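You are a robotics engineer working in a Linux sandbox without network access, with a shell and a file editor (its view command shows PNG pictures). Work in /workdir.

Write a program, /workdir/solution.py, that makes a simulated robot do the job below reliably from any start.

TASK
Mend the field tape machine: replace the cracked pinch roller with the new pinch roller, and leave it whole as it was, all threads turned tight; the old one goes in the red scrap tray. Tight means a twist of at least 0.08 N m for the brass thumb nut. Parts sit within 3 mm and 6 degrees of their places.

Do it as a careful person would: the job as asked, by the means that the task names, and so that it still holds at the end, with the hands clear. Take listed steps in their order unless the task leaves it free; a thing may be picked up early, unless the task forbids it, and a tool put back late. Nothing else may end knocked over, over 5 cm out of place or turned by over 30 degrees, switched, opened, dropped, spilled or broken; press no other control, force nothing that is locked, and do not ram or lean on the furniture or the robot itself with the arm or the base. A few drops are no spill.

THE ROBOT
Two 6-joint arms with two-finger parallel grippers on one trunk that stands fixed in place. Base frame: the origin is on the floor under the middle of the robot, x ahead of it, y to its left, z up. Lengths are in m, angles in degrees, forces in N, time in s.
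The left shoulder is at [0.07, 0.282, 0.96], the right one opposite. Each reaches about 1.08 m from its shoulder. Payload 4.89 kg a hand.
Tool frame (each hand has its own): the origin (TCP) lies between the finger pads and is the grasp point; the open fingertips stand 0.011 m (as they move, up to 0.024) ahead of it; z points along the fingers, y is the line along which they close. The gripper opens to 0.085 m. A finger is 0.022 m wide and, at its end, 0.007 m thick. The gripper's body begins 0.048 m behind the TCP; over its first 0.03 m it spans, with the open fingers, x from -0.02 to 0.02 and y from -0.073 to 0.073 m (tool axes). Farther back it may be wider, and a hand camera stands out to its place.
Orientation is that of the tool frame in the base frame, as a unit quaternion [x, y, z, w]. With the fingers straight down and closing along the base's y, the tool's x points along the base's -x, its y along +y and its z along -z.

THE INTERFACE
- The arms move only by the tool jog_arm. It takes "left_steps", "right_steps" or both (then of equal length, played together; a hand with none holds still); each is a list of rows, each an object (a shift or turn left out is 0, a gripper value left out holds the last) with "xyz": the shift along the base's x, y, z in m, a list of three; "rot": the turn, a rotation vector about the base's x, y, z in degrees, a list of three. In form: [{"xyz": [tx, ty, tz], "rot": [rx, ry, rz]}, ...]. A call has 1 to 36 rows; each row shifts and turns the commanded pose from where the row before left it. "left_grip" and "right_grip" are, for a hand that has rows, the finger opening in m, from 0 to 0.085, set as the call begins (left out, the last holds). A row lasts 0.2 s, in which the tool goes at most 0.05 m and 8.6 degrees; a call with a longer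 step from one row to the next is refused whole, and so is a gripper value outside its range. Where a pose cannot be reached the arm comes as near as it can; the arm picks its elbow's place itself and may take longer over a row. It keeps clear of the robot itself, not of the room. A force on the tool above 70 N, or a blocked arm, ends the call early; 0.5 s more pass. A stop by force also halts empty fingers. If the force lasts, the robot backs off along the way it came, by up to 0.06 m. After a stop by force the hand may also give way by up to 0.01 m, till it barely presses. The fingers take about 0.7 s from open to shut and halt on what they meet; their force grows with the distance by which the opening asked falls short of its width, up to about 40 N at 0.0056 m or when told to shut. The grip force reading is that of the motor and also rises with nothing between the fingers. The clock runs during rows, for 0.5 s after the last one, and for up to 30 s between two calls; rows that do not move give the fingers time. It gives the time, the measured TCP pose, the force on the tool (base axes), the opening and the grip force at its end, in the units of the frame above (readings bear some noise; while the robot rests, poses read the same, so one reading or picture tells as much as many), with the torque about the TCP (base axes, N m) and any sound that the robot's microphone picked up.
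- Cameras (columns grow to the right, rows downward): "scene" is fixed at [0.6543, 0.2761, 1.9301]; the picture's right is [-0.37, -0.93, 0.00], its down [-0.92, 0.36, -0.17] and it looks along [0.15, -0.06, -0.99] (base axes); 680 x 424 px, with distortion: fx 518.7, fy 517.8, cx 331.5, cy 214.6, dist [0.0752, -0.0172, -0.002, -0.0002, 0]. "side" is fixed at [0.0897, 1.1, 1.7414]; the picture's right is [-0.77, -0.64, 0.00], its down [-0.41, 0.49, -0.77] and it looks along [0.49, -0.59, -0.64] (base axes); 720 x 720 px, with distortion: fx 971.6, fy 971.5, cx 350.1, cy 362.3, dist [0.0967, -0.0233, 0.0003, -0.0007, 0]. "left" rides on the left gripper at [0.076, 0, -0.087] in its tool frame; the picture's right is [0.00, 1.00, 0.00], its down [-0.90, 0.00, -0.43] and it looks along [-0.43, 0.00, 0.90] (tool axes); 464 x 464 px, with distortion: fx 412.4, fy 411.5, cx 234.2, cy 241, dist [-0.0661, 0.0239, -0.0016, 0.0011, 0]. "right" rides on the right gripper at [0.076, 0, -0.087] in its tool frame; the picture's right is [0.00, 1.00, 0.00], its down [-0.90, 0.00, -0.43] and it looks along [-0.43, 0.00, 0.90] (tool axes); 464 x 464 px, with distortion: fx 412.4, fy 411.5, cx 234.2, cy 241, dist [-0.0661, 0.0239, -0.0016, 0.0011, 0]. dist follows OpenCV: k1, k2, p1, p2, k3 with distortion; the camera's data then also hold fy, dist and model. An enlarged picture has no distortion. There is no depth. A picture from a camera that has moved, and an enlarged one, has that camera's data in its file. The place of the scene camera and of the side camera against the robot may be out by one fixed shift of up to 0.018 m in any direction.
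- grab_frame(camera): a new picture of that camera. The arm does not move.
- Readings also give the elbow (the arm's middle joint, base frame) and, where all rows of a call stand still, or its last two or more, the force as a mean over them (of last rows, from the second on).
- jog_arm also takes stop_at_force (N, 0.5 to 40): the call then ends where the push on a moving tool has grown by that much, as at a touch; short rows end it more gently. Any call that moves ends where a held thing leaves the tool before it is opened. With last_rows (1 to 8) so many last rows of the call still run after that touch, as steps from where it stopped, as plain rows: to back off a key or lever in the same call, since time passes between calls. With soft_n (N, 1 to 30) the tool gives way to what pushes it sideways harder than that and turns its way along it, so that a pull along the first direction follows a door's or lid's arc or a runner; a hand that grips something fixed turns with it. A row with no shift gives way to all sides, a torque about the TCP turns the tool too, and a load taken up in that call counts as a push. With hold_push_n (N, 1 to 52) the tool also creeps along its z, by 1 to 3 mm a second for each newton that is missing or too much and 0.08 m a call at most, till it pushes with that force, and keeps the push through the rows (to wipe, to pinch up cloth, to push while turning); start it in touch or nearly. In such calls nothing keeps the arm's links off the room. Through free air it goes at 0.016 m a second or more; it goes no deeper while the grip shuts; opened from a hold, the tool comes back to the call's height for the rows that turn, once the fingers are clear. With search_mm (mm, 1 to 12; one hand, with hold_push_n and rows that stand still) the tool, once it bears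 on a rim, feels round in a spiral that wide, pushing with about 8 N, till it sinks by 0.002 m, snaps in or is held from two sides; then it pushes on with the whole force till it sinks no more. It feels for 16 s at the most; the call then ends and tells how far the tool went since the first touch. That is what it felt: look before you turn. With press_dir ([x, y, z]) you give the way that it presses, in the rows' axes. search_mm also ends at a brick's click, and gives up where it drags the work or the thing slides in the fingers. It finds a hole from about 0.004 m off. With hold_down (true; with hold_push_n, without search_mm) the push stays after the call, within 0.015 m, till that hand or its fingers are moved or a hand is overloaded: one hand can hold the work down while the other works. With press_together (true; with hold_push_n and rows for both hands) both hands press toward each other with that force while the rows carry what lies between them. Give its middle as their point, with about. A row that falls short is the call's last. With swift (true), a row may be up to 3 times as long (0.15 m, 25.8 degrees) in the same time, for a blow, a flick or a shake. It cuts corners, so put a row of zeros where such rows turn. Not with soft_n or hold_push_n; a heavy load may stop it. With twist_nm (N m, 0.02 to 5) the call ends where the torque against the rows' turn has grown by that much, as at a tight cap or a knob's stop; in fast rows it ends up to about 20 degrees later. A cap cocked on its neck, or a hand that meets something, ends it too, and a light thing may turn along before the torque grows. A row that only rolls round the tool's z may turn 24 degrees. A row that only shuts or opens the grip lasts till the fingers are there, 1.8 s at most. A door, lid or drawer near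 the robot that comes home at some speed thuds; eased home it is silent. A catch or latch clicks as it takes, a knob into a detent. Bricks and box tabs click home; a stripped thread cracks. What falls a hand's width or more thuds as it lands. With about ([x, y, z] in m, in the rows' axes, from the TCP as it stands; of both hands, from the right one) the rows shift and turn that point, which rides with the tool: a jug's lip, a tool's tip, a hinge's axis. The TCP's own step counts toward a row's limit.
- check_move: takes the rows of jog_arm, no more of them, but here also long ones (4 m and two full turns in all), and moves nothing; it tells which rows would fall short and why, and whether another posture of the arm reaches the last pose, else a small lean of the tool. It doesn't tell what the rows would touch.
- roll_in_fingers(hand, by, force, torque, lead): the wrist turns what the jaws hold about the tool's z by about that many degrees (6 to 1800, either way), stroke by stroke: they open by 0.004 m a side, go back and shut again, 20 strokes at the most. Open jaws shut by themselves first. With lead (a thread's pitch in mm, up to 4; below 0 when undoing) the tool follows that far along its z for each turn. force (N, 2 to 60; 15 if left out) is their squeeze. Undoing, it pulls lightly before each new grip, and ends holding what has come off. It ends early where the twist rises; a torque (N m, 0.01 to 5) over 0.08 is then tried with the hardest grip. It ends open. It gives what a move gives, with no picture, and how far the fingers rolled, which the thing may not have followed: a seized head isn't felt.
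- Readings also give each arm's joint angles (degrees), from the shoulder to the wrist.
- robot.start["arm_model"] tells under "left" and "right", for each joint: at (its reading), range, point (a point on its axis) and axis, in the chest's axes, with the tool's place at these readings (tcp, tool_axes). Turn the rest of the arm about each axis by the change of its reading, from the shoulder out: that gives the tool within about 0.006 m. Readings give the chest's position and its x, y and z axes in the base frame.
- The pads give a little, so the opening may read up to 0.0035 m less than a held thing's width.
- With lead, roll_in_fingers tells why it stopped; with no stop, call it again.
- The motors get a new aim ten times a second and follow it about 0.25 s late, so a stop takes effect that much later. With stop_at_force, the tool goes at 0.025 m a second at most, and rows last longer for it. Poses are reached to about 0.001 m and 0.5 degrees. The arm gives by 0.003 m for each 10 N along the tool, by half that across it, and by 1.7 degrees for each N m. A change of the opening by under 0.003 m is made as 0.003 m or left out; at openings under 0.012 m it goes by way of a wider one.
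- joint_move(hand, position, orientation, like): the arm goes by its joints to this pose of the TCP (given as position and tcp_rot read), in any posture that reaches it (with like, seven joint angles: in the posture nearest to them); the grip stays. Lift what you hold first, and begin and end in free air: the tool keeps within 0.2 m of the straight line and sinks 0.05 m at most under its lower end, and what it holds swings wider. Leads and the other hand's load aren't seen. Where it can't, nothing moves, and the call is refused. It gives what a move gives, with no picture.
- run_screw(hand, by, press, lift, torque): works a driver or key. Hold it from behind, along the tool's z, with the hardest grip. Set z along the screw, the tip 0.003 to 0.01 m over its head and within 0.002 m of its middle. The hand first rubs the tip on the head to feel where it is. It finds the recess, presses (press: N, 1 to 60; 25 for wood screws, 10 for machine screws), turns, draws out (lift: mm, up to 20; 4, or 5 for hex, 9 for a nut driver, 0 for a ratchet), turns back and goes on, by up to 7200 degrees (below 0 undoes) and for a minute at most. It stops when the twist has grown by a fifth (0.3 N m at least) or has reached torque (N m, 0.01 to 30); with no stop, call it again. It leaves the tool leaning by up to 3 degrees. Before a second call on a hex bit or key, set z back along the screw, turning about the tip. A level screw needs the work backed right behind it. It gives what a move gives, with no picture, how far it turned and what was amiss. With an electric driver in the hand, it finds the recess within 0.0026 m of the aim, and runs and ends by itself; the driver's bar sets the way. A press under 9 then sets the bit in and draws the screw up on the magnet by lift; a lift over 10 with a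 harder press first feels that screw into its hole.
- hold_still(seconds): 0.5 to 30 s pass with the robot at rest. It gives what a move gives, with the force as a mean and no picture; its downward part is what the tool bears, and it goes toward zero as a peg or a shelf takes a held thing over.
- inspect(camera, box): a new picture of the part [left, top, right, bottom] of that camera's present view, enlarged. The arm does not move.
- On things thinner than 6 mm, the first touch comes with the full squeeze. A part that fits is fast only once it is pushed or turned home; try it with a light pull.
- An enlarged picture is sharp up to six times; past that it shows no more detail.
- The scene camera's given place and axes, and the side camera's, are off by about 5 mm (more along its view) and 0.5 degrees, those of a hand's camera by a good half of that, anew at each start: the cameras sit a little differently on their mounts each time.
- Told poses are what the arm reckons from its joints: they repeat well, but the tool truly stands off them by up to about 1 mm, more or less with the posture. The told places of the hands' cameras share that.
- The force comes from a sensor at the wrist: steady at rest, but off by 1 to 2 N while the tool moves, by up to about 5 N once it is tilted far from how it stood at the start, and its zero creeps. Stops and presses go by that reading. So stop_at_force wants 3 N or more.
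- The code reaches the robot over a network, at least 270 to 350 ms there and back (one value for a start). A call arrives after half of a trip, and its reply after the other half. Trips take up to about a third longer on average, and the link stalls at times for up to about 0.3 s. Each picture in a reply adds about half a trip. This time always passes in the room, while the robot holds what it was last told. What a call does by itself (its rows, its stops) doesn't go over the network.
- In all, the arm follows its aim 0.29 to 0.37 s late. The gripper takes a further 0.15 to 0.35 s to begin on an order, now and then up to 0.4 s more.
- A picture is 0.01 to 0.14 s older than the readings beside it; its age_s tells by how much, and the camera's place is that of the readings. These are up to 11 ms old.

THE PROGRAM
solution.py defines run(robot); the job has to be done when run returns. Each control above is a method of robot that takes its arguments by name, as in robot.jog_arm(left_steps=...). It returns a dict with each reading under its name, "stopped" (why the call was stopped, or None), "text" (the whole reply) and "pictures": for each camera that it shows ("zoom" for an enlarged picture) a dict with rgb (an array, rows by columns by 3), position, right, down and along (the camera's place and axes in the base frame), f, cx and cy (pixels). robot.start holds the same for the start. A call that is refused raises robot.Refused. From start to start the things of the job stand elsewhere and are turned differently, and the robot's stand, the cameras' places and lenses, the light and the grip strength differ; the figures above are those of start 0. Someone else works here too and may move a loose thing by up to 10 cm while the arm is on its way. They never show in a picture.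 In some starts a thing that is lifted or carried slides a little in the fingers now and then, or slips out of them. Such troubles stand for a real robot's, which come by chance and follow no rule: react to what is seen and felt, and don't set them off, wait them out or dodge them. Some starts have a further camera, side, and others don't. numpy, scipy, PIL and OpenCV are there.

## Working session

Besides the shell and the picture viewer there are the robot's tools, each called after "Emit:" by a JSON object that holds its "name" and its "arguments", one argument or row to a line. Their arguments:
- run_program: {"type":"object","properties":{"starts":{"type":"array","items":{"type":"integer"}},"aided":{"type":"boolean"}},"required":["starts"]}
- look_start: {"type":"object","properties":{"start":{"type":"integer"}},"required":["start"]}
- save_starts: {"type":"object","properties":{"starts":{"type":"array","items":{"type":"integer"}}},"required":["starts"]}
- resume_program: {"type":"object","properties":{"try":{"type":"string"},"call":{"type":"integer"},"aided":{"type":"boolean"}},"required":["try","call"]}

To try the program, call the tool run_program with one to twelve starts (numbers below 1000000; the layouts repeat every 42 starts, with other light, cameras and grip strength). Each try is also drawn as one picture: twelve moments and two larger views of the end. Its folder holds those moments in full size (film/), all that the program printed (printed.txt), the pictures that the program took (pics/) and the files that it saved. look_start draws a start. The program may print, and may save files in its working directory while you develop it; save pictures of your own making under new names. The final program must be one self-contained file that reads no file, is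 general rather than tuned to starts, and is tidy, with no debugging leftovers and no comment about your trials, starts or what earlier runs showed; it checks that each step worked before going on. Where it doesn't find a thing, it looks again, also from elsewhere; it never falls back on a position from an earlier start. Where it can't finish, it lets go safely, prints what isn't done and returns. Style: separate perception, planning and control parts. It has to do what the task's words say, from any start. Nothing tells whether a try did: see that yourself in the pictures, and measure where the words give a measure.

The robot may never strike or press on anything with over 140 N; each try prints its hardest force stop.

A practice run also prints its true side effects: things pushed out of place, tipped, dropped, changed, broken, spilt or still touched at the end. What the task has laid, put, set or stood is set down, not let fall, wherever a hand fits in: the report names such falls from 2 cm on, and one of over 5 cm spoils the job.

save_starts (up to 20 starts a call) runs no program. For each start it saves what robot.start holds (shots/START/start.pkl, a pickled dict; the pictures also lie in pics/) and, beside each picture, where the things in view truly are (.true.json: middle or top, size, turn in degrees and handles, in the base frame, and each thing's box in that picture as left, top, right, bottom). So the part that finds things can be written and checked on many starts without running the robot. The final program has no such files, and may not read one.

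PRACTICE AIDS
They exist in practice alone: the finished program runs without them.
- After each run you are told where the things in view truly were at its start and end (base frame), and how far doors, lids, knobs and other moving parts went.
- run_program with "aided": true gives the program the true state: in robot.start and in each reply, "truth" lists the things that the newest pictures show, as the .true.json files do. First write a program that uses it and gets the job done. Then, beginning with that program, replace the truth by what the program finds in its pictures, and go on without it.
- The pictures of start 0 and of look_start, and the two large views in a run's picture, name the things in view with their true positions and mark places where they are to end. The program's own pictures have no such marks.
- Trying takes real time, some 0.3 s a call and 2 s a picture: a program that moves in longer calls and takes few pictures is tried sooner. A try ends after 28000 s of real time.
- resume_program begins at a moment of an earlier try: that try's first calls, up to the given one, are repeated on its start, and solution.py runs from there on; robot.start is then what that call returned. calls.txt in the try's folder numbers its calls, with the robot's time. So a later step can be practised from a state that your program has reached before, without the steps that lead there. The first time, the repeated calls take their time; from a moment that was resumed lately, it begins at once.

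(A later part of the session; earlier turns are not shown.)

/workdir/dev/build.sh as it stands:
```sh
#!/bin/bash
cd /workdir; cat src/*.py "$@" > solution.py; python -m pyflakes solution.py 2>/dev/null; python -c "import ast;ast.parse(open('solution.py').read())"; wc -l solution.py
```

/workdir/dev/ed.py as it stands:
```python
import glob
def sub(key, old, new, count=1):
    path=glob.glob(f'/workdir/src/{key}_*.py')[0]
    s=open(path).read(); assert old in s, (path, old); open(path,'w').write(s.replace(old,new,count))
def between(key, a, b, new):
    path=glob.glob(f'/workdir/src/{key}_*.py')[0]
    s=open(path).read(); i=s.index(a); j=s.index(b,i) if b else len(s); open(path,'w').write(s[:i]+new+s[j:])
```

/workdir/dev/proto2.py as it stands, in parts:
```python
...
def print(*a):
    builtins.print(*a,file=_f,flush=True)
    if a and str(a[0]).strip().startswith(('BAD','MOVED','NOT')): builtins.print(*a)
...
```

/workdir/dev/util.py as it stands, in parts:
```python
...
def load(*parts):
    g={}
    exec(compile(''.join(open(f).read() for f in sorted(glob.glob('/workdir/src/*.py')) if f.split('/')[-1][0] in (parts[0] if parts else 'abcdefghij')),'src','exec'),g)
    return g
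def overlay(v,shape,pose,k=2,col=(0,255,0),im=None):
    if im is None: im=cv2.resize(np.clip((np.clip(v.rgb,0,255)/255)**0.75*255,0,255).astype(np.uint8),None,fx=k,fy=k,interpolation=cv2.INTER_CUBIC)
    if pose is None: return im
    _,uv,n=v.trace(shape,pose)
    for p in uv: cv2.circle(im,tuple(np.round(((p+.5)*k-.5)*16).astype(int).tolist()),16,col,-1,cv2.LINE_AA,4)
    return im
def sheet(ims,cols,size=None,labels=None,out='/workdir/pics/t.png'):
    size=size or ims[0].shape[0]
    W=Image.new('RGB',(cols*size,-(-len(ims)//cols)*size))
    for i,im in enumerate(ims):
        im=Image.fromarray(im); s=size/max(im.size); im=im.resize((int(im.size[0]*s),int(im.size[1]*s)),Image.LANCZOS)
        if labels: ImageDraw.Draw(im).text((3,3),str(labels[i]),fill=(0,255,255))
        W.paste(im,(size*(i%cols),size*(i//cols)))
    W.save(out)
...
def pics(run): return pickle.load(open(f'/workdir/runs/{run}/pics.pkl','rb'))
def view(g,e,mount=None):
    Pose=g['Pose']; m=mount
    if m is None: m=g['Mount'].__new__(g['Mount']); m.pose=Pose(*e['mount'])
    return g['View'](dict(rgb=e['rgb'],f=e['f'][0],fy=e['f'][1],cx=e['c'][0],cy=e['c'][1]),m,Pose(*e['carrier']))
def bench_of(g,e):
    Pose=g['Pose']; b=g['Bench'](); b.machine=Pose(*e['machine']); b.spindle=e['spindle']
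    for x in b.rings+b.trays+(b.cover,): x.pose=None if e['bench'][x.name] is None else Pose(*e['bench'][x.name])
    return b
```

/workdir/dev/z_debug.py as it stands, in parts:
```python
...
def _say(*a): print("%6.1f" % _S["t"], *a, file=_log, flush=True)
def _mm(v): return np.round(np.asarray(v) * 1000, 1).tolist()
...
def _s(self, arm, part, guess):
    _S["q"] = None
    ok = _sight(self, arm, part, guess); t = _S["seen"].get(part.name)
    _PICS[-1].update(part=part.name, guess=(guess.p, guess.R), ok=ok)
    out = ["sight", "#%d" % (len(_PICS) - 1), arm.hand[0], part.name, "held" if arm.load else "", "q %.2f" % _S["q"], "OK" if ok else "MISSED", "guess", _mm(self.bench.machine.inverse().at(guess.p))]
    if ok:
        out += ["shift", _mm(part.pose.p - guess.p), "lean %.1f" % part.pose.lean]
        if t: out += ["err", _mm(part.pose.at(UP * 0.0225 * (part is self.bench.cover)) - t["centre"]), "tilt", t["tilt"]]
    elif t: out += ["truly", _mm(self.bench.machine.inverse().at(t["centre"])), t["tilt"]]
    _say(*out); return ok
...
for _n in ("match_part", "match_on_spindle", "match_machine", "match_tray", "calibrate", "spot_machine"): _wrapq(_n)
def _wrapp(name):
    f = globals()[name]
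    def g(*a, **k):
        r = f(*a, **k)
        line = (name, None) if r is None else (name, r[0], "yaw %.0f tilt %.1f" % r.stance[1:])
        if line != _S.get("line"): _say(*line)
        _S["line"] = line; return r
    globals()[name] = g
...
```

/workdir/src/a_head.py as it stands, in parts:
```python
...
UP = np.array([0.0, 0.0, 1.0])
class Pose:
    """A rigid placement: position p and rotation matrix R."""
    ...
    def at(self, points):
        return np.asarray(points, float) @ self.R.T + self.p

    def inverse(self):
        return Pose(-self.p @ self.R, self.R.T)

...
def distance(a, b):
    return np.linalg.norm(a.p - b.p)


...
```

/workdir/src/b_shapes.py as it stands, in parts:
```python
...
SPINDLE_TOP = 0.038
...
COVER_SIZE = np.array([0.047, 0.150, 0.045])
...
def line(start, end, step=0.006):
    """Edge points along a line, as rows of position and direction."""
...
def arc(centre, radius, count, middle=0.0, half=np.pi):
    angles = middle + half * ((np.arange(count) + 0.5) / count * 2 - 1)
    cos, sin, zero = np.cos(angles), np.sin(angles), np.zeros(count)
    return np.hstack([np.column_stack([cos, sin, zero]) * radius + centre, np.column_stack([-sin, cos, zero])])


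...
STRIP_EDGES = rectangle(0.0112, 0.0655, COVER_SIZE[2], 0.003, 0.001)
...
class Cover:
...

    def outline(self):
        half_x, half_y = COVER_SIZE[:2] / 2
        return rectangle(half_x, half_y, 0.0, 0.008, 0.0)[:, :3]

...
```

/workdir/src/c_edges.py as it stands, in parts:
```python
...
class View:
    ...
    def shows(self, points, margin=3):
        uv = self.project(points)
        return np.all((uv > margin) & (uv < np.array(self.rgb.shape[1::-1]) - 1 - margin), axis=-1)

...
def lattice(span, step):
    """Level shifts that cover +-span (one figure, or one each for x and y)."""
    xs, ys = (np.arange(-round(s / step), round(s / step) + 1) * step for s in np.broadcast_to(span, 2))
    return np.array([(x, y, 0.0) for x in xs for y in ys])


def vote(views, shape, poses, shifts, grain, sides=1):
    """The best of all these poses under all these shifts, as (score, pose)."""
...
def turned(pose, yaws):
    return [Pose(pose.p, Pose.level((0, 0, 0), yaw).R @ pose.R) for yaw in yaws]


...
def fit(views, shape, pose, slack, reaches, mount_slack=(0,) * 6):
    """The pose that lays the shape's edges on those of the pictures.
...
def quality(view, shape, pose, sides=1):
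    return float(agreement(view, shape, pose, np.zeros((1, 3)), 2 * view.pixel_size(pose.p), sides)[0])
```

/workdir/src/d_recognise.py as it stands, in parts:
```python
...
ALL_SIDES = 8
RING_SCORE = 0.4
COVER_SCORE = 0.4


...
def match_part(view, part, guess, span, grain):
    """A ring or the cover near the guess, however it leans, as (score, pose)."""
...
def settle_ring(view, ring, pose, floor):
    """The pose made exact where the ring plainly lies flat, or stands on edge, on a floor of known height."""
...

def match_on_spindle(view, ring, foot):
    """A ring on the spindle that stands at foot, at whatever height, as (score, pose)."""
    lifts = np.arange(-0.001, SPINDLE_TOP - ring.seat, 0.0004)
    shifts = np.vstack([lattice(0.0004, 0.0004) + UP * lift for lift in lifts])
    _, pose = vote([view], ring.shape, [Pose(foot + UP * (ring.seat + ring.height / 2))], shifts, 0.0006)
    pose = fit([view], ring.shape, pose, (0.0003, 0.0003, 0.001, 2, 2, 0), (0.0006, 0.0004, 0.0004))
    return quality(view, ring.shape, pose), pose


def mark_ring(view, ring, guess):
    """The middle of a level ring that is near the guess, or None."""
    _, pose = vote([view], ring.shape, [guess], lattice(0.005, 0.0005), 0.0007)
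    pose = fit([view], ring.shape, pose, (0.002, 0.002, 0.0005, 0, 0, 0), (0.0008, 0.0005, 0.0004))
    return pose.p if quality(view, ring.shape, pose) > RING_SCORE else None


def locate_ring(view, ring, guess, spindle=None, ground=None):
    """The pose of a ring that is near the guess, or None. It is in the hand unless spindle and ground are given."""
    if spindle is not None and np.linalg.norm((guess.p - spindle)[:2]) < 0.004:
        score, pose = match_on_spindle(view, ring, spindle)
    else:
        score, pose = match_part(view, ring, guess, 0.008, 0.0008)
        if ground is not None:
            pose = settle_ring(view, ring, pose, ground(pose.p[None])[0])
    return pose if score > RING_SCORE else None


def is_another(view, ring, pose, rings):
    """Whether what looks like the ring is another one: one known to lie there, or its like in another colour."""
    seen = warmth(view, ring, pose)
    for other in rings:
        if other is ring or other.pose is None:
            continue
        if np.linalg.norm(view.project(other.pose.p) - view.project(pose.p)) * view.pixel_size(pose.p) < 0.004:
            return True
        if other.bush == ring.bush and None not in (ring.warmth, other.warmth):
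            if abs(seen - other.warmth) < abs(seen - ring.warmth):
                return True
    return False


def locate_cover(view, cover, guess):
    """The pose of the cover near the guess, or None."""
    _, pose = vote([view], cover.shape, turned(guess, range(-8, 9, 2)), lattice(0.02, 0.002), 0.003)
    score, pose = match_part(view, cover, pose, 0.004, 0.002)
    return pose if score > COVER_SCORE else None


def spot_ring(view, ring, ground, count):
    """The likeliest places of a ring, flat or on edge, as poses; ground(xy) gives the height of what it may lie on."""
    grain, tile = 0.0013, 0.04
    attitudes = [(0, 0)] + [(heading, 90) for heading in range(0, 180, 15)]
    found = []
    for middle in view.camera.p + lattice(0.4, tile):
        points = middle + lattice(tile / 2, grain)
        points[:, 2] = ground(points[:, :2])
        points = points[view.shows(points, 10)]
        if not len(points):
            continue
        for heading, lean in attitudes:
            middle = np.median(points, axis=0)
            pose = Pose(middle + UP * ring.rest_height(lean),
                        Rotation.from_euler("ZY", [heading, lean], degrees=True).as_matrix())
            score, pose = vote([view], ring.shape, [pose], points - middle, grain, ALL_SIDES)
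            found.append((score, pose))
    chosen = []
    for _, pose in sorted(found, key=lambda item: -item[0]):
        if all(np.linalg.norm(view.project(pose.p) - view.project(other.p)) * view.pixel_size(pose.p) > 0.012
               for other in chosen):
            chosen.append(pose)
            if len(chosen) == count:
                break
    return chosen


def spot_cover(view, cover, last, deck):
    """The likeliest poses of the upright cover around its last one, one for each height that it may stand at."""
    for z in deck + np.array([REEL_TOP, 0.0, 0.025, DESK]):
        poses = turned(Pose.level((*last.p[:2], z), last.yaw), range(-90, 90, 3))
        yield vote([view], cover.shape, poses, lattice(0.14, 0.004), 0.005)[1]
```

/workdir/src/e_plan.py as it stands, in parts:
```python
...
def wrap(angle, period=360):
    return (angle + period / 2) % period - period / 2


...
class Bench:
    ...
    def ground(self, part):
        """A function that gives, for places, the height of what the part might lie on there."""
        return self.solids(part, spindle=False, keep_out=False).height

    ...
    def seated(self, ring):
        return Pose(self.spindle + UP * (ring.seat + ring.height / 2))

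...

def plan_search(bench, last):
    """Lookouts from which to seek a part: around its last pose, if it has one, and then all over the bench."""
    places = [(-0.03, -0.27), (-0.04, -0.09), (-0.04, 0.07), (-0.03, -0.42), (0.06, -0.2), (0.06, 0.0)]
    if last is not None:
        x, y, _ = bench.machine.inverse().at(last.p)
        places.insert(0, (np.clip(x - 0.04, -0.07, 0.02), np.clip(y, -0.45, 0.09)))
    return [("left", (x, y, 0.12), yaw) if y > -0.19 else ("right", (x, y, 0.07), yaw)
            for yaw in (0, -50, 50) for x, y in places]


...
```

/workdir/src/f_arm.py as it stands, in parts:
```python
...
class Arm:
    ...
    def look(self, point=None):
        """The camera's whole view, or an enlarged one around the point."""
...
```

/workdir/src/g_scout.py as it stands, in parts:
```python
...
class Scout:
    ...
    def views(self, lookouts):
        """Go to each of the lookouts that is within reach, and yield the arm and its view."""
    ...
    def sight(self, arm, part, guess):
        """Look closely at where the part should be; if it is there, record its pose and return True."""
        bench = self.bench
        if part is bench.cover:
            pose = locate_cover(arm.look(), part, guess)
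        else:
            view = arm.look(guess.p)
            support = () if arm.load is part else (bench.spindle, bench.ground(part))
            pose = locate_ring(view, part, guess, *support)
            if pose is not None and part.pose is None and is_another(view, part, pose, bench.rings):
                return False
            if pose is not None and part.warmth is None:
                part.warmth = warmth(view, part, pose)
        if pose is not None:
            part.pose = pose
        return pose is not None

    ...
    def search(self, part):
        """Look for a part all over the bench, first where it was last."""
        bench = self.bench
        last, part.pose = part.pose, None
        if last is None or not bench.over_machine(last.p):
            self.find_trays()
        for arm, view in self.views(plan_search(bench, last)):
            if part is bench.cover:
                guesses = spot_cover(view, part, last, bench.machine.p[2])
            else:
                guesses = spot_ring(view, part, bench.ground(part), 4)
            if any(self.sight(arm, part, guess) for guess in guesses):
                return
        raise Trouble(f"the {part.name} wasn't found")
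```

View /workdir/pics/t.png

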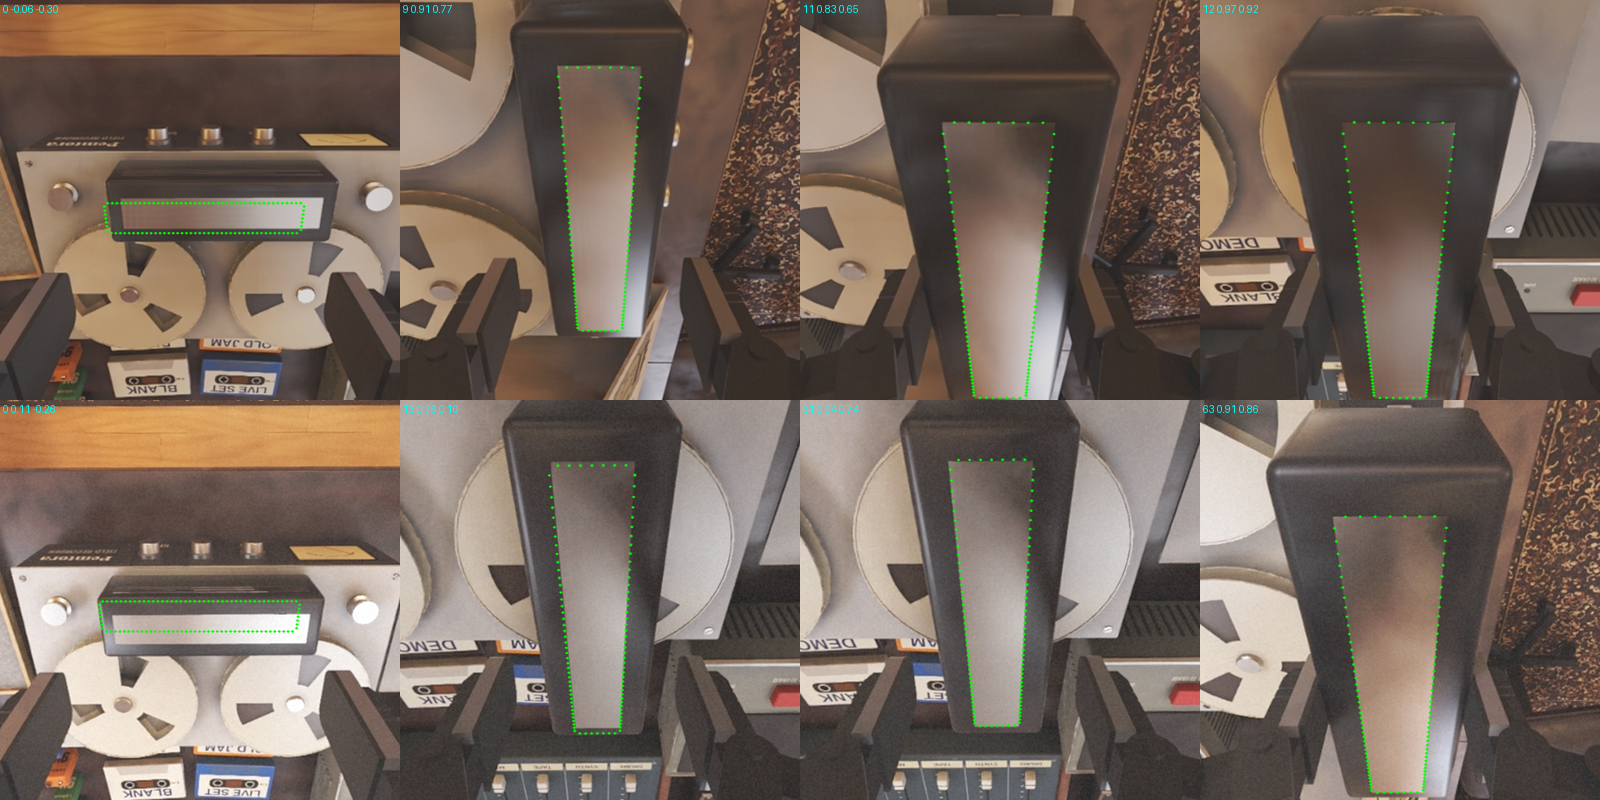

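```bash
cd /workdir && cat > dev/t13.py <<'E'
sys_path=__import__('sys').path.insert(0,'/workdir/dev')
from util import *
import time,sys
G=load("abcdefgh"); globals().update(G)
def mk(inset,drop):
  def whole(eye):
    edges=[STRIP_EDGES]
    for axis,side in itertools.product((0,1),(1,-1)):
        half=COVER_SIZE[axis]/2
        offset,z=(half,0.001) if side*eye[axis]>half else (half-inset,COVER_SIZE[2]-drop)
        edges.append(line(*[np.insert([s*(COVER_SIZE[1-axis]/2-0.004),z],axis,side*offset) for s in (1,-1)],0.004))
    return np.vstack(edges)
  return whole
ims=[];lab=[]
for run in sys.argv[1:]:
    P=pics(run)
    for i,e in enumerate(P):
        if e.get('part')!='head cover': continue
        v=view(G,e); b=bench_of(G,e); t=e['truth']['head cover']; o=[]
        for sh in (b.cover.shape,mk(0.0,0.003)):
            b.cover.shape=sh
            p=locate_cover(v,b.cover,Pose(*e['guess']))
            o+= [np.round((p.at(UP*.045)-t['centre']-UP*.0225)*1000,1),'%.1f %.1f'%(p.lean,wrap(p.yaw-t['yaw']-90,180)),'q %.2f %.2f |'%(quality(v,sh,p),quality(v,sh,p,8))]
        print(run[4:],i,t['tilt'],*o)
        ims.append(overlay(v,sh,p,k=1))
sheet(ims[:3]+ims[5:6]+ims[9:12]+ims[14:15],4,400)
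E
python dev/t13.py 016_start0 016_start21
```

```text
start0 9 0 [ 0.1  0.1 -1. ] 0.5 0.2 q 0.92 0.84 | [ 0.1  0.3 -1.3] 0.6 0.2 q 0.81 0.41 |
start0 10 0 [ 0.2  0.3 -0.6] 0.2 0.2 q 0.85 0.68 | [ 0.2  0.5 -1. ] 0.4 0.2 q 0.77 0.30 |
start0 11 0 [ 0.2 -0.   0.3] 0.4 0.1 q 0.83 0.65 | [ 0.2 -0.1  0.1] 0.4 0.1 q 0.79 0.55 |
start0 12 0 [ 0.4  0.6 -0.1] 0.5 0.3 q 0.97 0.93 | [ 0.3  0.6 -0.4] 0.0 0.2 q 0.83 0.62 |
start0 13 0 [ 0.6 -0.1 -0.6] 0.6 0.2 q 0.98 0.95 | [ 0.6 -0.1 -0.7] 0.7 0.2 q 0.85 0.39 |
start0 53 0 [ 0.7  0.5 -0.6] 0.7 0.3 q 0.98 0.93 | [ 0.8  0.5 -0.7] 0.7 0.3 q 0.85 0.39 |
start0 54 0 [ 0.1 -0.3 -0.1] 0.3 0.3 q 0.97 0.94 | [-0.1 -0.3 -0.3] 0.2 0.2 q 0.82 0.79 |
start0 55 0 [ 0.1 -0.  -0.6] 0.2 0.2 q 0.83 0.63 | [ 0.1 -0.1 -0.9] 0.1 0.2 q 0.78 0.52 |
start0 56 0 [ 0.2 -0.  -0.4] 0.3 0.2 q 0.91 0.82 | [ 0.2  0.2 -0.7] 0.6 0.2 q 0.80 0.41 |
start21 9 0 [ 0.   0.5 -1.4] 0.3 0.0 q 0.96 0.94 | [ 0.   0.7 -1.7] 0.5 0.0 q 0.81 0.40 |
start21 10 0 [-0.1  0.4 -1. ] 0.2 0.0 q 0.93 0.89 | [-0.1  0.4 -1.3] 0.1 0.0 q 0.82 0.62 |
start21 11 0 [-0.1  0.3 -0.5] 0.2 0.1 q 0.90 0.85 | [-0.1  0.2 -0.8] 0.2 0.1 q 0.82 0.58 |
start21 12 0 [ 0.4  0.  -0.1] 0.1 0.0 q 0.93 0.92 | [ 0.3  0.  -0.4] 0.3 0.0 q 0.79 0.64 |
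start21 13 0 [-0.1  0.1 -1. ] 0.4 0.1 q 0.97 0.92 | [ 0.1  0.1 -1. ] 0.8 0.1 q 0.84 0.38 |
start21 61 0 [ 1.1 -0.2 -0.6] 0.2 0.1 q 0.97 0.94 | [ 1.2 -0.2 -0.7] 0.4 0.1 q 0.82 0.39 |
start21 62 0 [ 0.6 -0.  -0.2] 0.2 0.1 q 0.94 0.94 | [ 0.5 -0.  -0.4] 0.2 0.1 q 0.81 0.63 |
start21 63 0 [ 0.3  0.3 -0.1] 0.7 0.0 q 0.91 0.86 | [ 0.3  0.2 -0.3] 0.3 -0.0 q 0.82 0.65 |
start21 64 0 [-0.2  0.3 -1. ] 0.4 -0.0 q 0.96 0.94 | [-0.2  0.5 -1.3] 0.5 -0.0 q 0.84 0.40 |
```

View /workdir/pics/t.png

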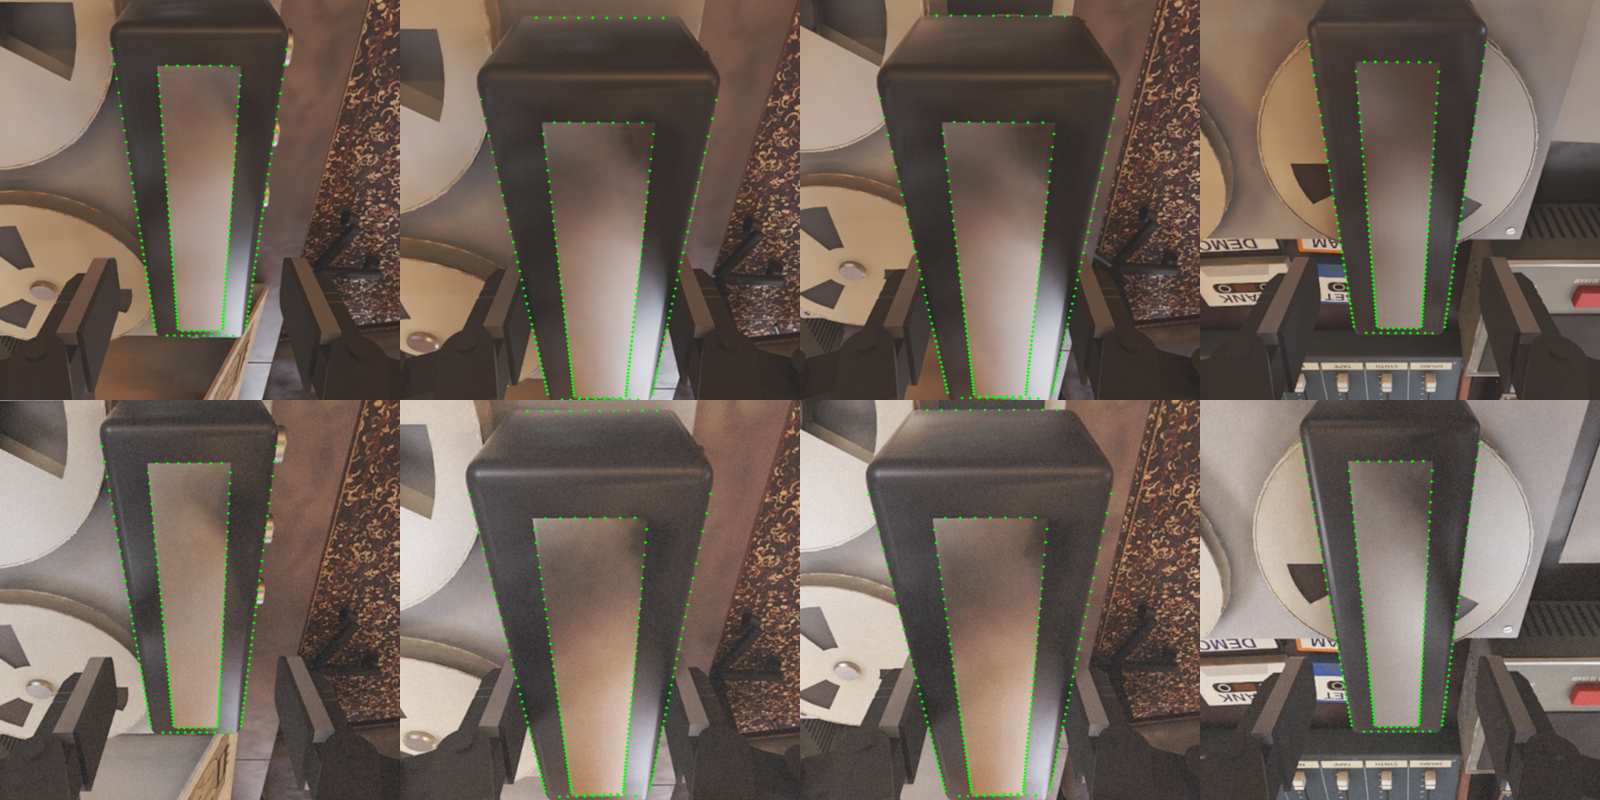

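```bash
cd /workdir && cat > dev/t14.py <<'E'
sys_path=__import__('sys').path.insert(0,'/workdir/dev')
from util import *
import time,sys
G=load("abcdefgh"); globals().update(G)
for run in sys.argv[1:]:
    P=pics(run); o=[]
    for i,e in enumerate(P):
        if e.get('part') in (None,'head cover') or e['load']: continue
        v=view(G,e); b=bench_of(G,e); r=[r for r in b.rings if r.name==e['part']][0]
        p=locate_ring(v,r,Pose(*e['guess']),b.spindle,b.ground(r))
        o.append('%d %s%s '%(i,r.name[:3],'*' if p is not None and np.linalg.norm((p.p-b.spindle)[:2])<.003 else '')+('None' if p is None else '%.2f/%.2f'%(quality(v,r.shape,p),quality(v,r.shape,p,8))))
    print(run,'; '.join(o))
E
python dev/t14.py 016_start0 016_start21 016_start13 016_start3 017_start25
```

```text
016_start0 8 new 0.94/0.91; 16 bra* 0.70/0.49; 17 bra* 0.72/0.60; 18 bra* 0.74/0.61; 21 bra 0.69/0.47; 22 rol* 0.74/0.34; 25 rol 0.94/0.88; 26 cra* 0.62/0.05; 29 cra 0.79/0.76; 30 cra 0.79/0.76; 33 cra 0.69/0.59; 34 new 0.96/0.93; 37 new* 0.60/0.16; 38 rol 0.93/0.90; 41 rol* 0.77/0.37; 42 bra 0.70/0.44; 46 bra* 0.73/0.57; 47 bra* 0.74/0.60; 48 bra* 0.81/0.76; 49 bra* 0.78/0.69; 50 bra* 0.76/0.64; 51 bra* 0.76/0.64; 52 bra* 0.76/0.59
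016_start21 8 new 0.96/0.94; 16 bra* 0.69/0.52; 17 bra* 0.66/0.53; 18 bra* 0.69/0.59; 21 bra 0.65/0.44; 22 rol* 0.62/0.35; 25 rol 0.84/0.80; 26 cra* 0.53/0.07; 29 cra 0.80/0.75; 30 cra None; 33 cra 0.96/0.95; 34 cra 0.84/0.74; 35 cra 0.73/0.62; 38 cra 0.67/0.50; 39 new 0.95/0.83; 42 new 0.90/0.74; 43 new 0.92/0.89; 46 new* 0.45/0.27; 47 rol 0.82/0.74; 50 rol* 0.67/0.26; 51 bra 0.62/0.41; 54 bra* 0.69/0.46; 55 bra* 0.69/0.47; 56 bra* 0.61/0.49; 57 bra* 0.68/0.57; 58 bra* 0.73/0.61; 59 bra* 0.66/0.55; 60 bra* 0.62/0.47
016_start13 8 new 0.95/0.92; 17 bra* 0.73/0.66; 18 bra* 0.68/0.54; 19 bra* 0.75/0.70; 22 bra 0.70/0.53; 23 rol* 0.74/0.48
016_start3 8 new 0.90/0.82; 16 bra* 0.72/0.59; 17 bra* 0.74/0.62; 18 bra* 0.78/0.65; 21 bra 0.67/0.52; 22 rol* 0.70/0.36; 25 rol 0.91/0.86; 26 cra* 0.59/0.12; 29 cra 0.70/0.63; 30 cra 0.72/0.65; 31 cra 0.74/0.62
017_start25 8 new 0.66/0.02
```

```bash
cd /workdir && python - <<'E'
import sys; sys.path.insert(0,'dev')
from util import *
G=load('abcdefgh'); globals().update(G)
ims=[];lab=[]
for run,idx in (('016_start21',(26,46,50,51)),('016_start0',(26,37,33,42))):
  P=pics(run)
  for i in idx:
    e=P[i]; v=view(G,e); b=bench_of(G,e); r=[r for r in b.rings if r.name==e['part']][0]
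    p=locate_ring(v,r,Pose(*e['guess']),b.spindle,b.ground(r))
    ims.append(overlay(v,r.shape,p,k=1)); lab.append('%d %s'%(i,v.rgb.shape))
sheet(ims,4,400,lab)
E
```

```text
(no output)
```

View /workdir/pics/t.png

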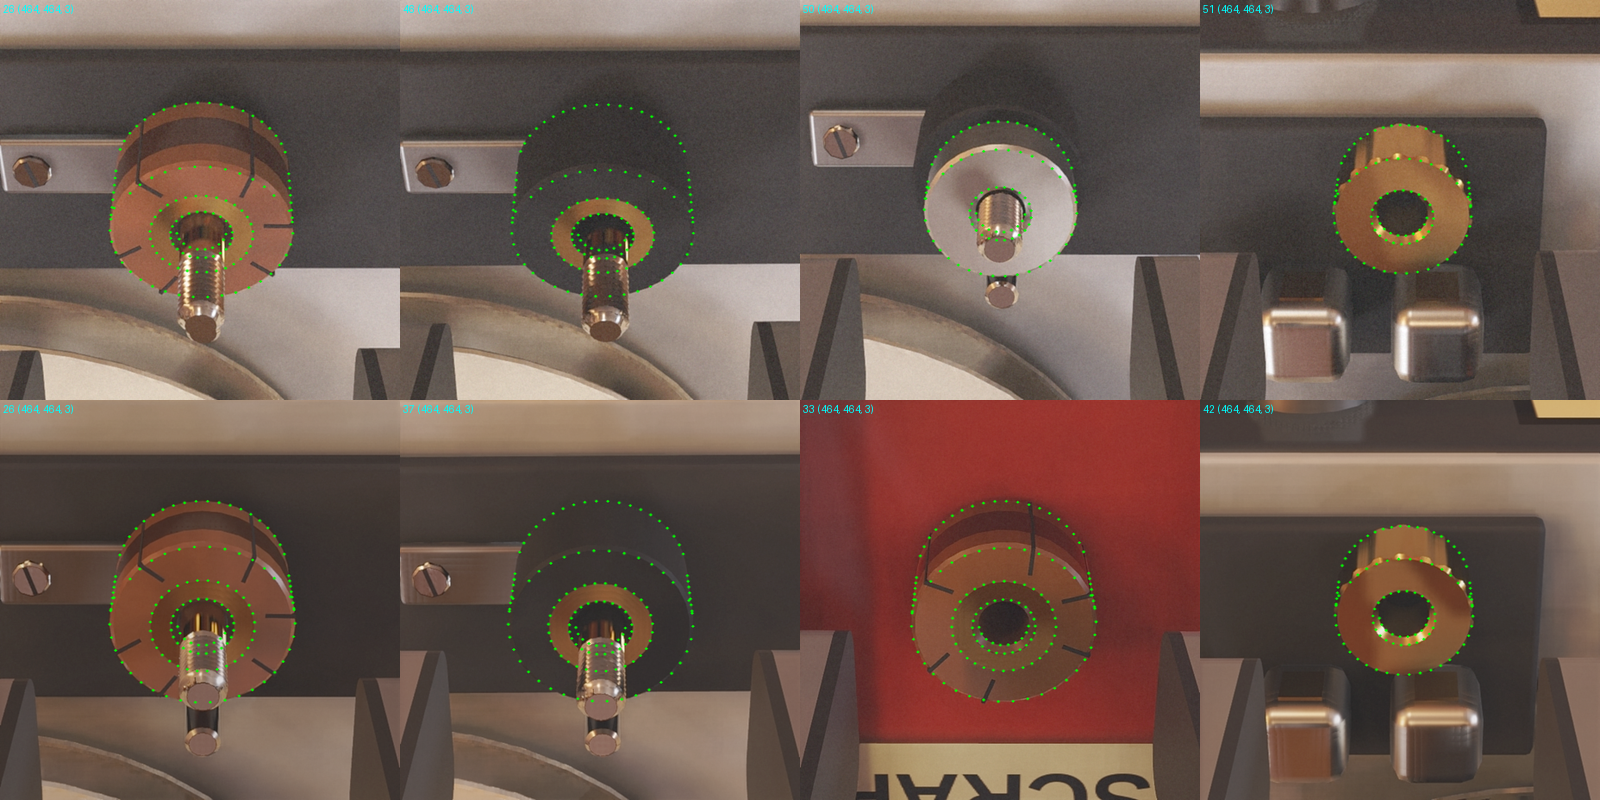

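```bash
cd /workdir && python - <<'E'
import sys; sys.path.insert(0,'dev')
from ed import *
sub('b','''    def outline(self):
        return np.vstack([arc((0, 0, s * self''','''    def threaded_shape(self, eye):
        """Its shape without the edges that the spindle hides."""
        edges, near = self.shape(eye), eye[:2] / np.linalg.norm(eye[:2])
        return edges[(edges[:, :2] @ near > 0) | (np.abs(edges[:, :2] @ [near[1], -near[0]]) > 0.0034)]

    def outline(self):
        return np.vstack([arc((0, 0, s * self''')
between('d','def match_on_spindle(','def mark_ring(','''def match_on_spindle(view, ring, foot):
    """A ring on the spindle that stands at foot, at whatever height, as (score, pose)."""
    shape, lifts = ring.threaded_shape, np.arange(-0.001, SPINDLE_TOP - ring.seat, 0.0004)
    shifts = np.vstack([lattice(0.0004, 0.0004) + UP * lift for lift in lifts])
    _, pose = vote([view], shape, [Pose(foot + UP * (ring.seat + ring.height / 2))], shifts, 0.0006)
    pose = fit([view], shape, pose, (0.0003, 0.0003, 0.001, 2, 2, 0), (0.0006, 0.0004, 0.0004))
    return quality(view, shape, pose), pose


''')
E
cat > dev/t15.py <<'E'
sys_path=__import__('sys').path.insert(0,'/workdir/dev')
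from util import *
import time,sys
G=load("abcdefgh"); globals().update(G)
for run in sys.argv[1:]:
    P=pics(run); o=[]
    for i,e in enumerate(P):
        if e.get('part') in (None,'head cover') or e['load']: continue
        v=view(G,e); b=bench_of(G,e)
        if np.linalg.norm((e['guess'][0]-b.spindle)[:2])>.004 or (i>47 and 'bra' in e['part']): continue
        rs=[match_on_spindle(v,r,b.spindle) for r in b.rings[:3]]
        t=e['truth'].get(e['part'])
        print(run[4:],i,e['part'][:6],' '.join('%.2f (%.1f)'%(s,1000*(p.p[2]-b.seated(r).p[2])) for r,(s,p) in zip(b.rings,rs)), t and '%.1f'%(1000*(t['centre'][2]-b.seated([r for r in b.rings if r.name==e['part']][0]).p[2])))
E
python dev/t15.py 016_start0 016_start21
```

```text
start0 16 brass  0.62 (0.7) 0.64 (0.4) 0.54 (-0.6) 0.2
start0 17 brass  0.69 (2.7) 0.56 (1.1) 0.58 (1.0) 3.2
start0 18 brass  0.75 (4.3) 0.54 (0.5) 0.61 (0.5) 5.2
start0 22 roller 0.35 (-0.3) 0.87 (0.2) 0.52 (0.4) 0.2
start0 26 cracke 0.03 (-0.9) 0.13 (-1.9) 0.83 (0.7) 0.2
start0 37 new pi 0.04 (0.6) 0.05 (-0.6) 0.77 (0.4) 0.2
start0 41 roller 0.35 (0.4) 0.89 (0.4) 0.38 (0.4) 0.2
start0 46 brass  0.69 (6.7) 0.51 (7.8) 0.37 (0.7) 6.2
start0 47 brass  0.70 (5.6) 0.51 (6.9) 0.41 (0.7) 6.2
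start21 16 brass  0.67 (0.4) 0.48 (0.3) 0.44 (0.3) 0.6
start21 17 brass  0.61 (2.7) 0.46 (1.1) 0.48 (0.4) 2.6
start21 18 brass  0.65 (4.4) 0.40 (6.4) 0.50 (-0.1) 5.6
start21 22 roller 0.21 (-0.2) 0.72 (0.1) 0.47 (0.1) 0.6
start21 26 cracke 0.03 (6.6) 0.01 (-1.1) 0.69 (0.2) 0.6
start21 46 new pi 0.04 (8.5) 0.02 (-0.9) 0.56 (0.1) 0.6
start21 50 roller 0.21 (-1.2) 0.80 (0.2) 0.23 (1.0) 0.6
```

```bash
cd /workdir && python - <<'E'
import sys; sys.path.insert(0,'dev')
from ed import *
between('d','def locate_ring(','def is_another(','''def locate_ring(view, ring, guess, spindle=None, ground=None, sought=False):
    """The pose of a ring that is near the guess, or None.

    It is in the hand unless spindle and ground are given. A ring that is sought has to show on all sides.
    """
    if spindle is not None and np.linalg.norm((guess.p - spindle)[:2]) < 0.004:
        score, pose = match_on_spindle(view, ring, spindle)
    else:
        score, pose = match_part(view, ring, guess, 0.008, 0.0008)
        if ground is not None:
            pose = settle_ring(view, ring, pose, ground(pose.p[None])[0])
        if sought and quality(view, ring.shape, pose, ALL_SIDES) < SIDE_SCORE:
            return None
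    return pose if score > PART_SCORE else None


''')
between('d','def locate_cover(','def spot_ring(','''def locate_cover(view, cover, guess, in_hand):
    """The pose of the cover near the guess, or None. Unless it is in the hand it has to show on all sides."""
    _, pose = vote([view], cover.shape, turned(guess, range(-8, 9, 2)), lattice(0.02, 0.002), 0.003)
    score, pose = match_part(view, cover, pose, 0.004, 0.002)
    whole = in_hand or quality(view, cover.shape, pose, ALL_SIDES) > SIDE_SCORE
    return pose if score > PART_SCORE and whole else None


''')
sub('d','RING_SCORE = 0.4\nCOVER_SCORE = 0.4\n','PART_SCORE = 0.4\nSIDE_SCORE = 0.3\n')
sub('d','> RING_SCORE else','> PART_SCORE else')
sub('d','points = points[view.shows(points, 10)]','points = points[view.shows(points, 10) & (points[:, 2] > 0)]')
sub('d','lattice(0.14, 0.004), 0.005)[1]','lattice(0.14, 0.004), 0.005, ALL_SIDES)[1]')
sub('g','pose = locate_cover(arm.look(), part, guess)','pose = locate_cover(arm.look(), part, guess, arm.load is part)')
sub('g','''            view = arm.look(guess.p)
            support = () if arm.load is part else (bench.spindle, bench.ground(part))
            pose = locate_ring(view, part, guess, *support)
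            if pose is not None and part.pose is None and is_another''','''            view, sought = arm.look(guess.p), part.pose is None
            support = () if arm.load is part else (bench.spindle, bench.ground(part))
            pose = locate_ring(view, part, guess, *support, sought=sought)
            if pose is not None and sought and is_another''')
sub('g','''        for arm, view in self.views(plan_search(bench, last)):
            if part is bench.cover:
                guesses = spot_cover(view, part, last, bench.machine.p[2])
            else:
                guesses = spot_ring(view, part, bench.ground(part), 4)
''','''        for arm, view in self.views(plan_search(bench, part, last)):
            if part is bench.cover:
                guesses = spot_cover(view, part, last, bench.machine.p[2])
            else:
                guesses = spot_ring(view, part, bench.ground(part), 4)
                if last is not None and distance(last, bench.seated(part)) < 0.06 and view.shows(bench.spindle, 30):
                    guesses.append(bench.seated(part))
''')
sub('e','def plan_search(bench, last):','def plan_search(bench, part, last):')
sub('e','''    return [("left", (x, y, 0.12), yaw) if y > -0.19 else ("right", (x, y, 0.07), yaw)
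''','''    height = 0.19 if part is bench.cover else 0.12
    return [("left", (x, y, height), yaw) if y > -0.19 else ("right", (x, y, height - 0.05), yaw)
''')
E
python - <<'E'
p='/workdir/dev/z_debug.py'; s=open(p).read()
s=s.replace('''"q %.2f" % _S["q"], "OK"''','''"q %.2f/%.2f" % (_S["q"], _S.get("q8", -9)), "OK"''')
s=s.replace('''    _S["q"] = None
''','''    _S["q"] = None; _S.pop("q8", None)
''')
s=s.replace('''def _wrapp(name):''','''_quality = quality
def quality(view, shape, pose, sides=1):
    q = _quality(view, shape, pose, sides)
    if sides > 1: _S["q8"] = q
    return q
def _wrapp(name):''')
open(p,'w').write(s)
E
cat > dev/z_drop.py <<'E'
_DROP = {"rng": None, "done": collections.Counter(), "p": {"head cover": 0.10, "brass thumb nut": 0.13, "roller collar": 0.13, "cracked pinch roller": 0.10, "new pinch roller": 0.15}}
def _HOOK(robot, kw):
    job = _S["job"]
    if _DROP["rng"] is None: _DROP["rng"] = np.random.default_rng(int(1e4 * abs(robot.start["right_position"][0]) + 1e6 * abs(robot.start["left_position"][1])))
    rng = _DROP["rng"]; h = "left" if "left_steps" in kw else "right"; arm = job.arms[h]; rows = kw[h + "_steps"]
    if arm.load is None or len(kw) > 1 or _DROP["done"][arm.load.name] >= 1: return None
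    way = sum(np.linalg.norm(r["xyz"]) for r in rows)
    if way < 0.01 or rng.random() > _DROP["p"][arm.load.name] * (1 + way / 0.1): return None
    _DROP["done"][arm.load.name] += 1
    k = rng.integers(1, max(2, len(rows) - 2))
    robot.jog_arm(**{h + "_steps": rows[:k]})
    robot.jog_arm(**{h + "_steps": [{}], h + "_grip": arm.load.width + 0.006})
    rep = dict(robot.jog_arm(**{h + "_steps": [{}]}))
    _say("DROP", arm.load.name, "at", _mm(job.bench.machine.inverse().at(rep[h + "_position"])))
    rep["stopped"] = "the held thing left the tool"
    return rep
E
dev/build.sh dev/z_debug.py dev/z_drop.py
```

```text
1621 solution.py
```

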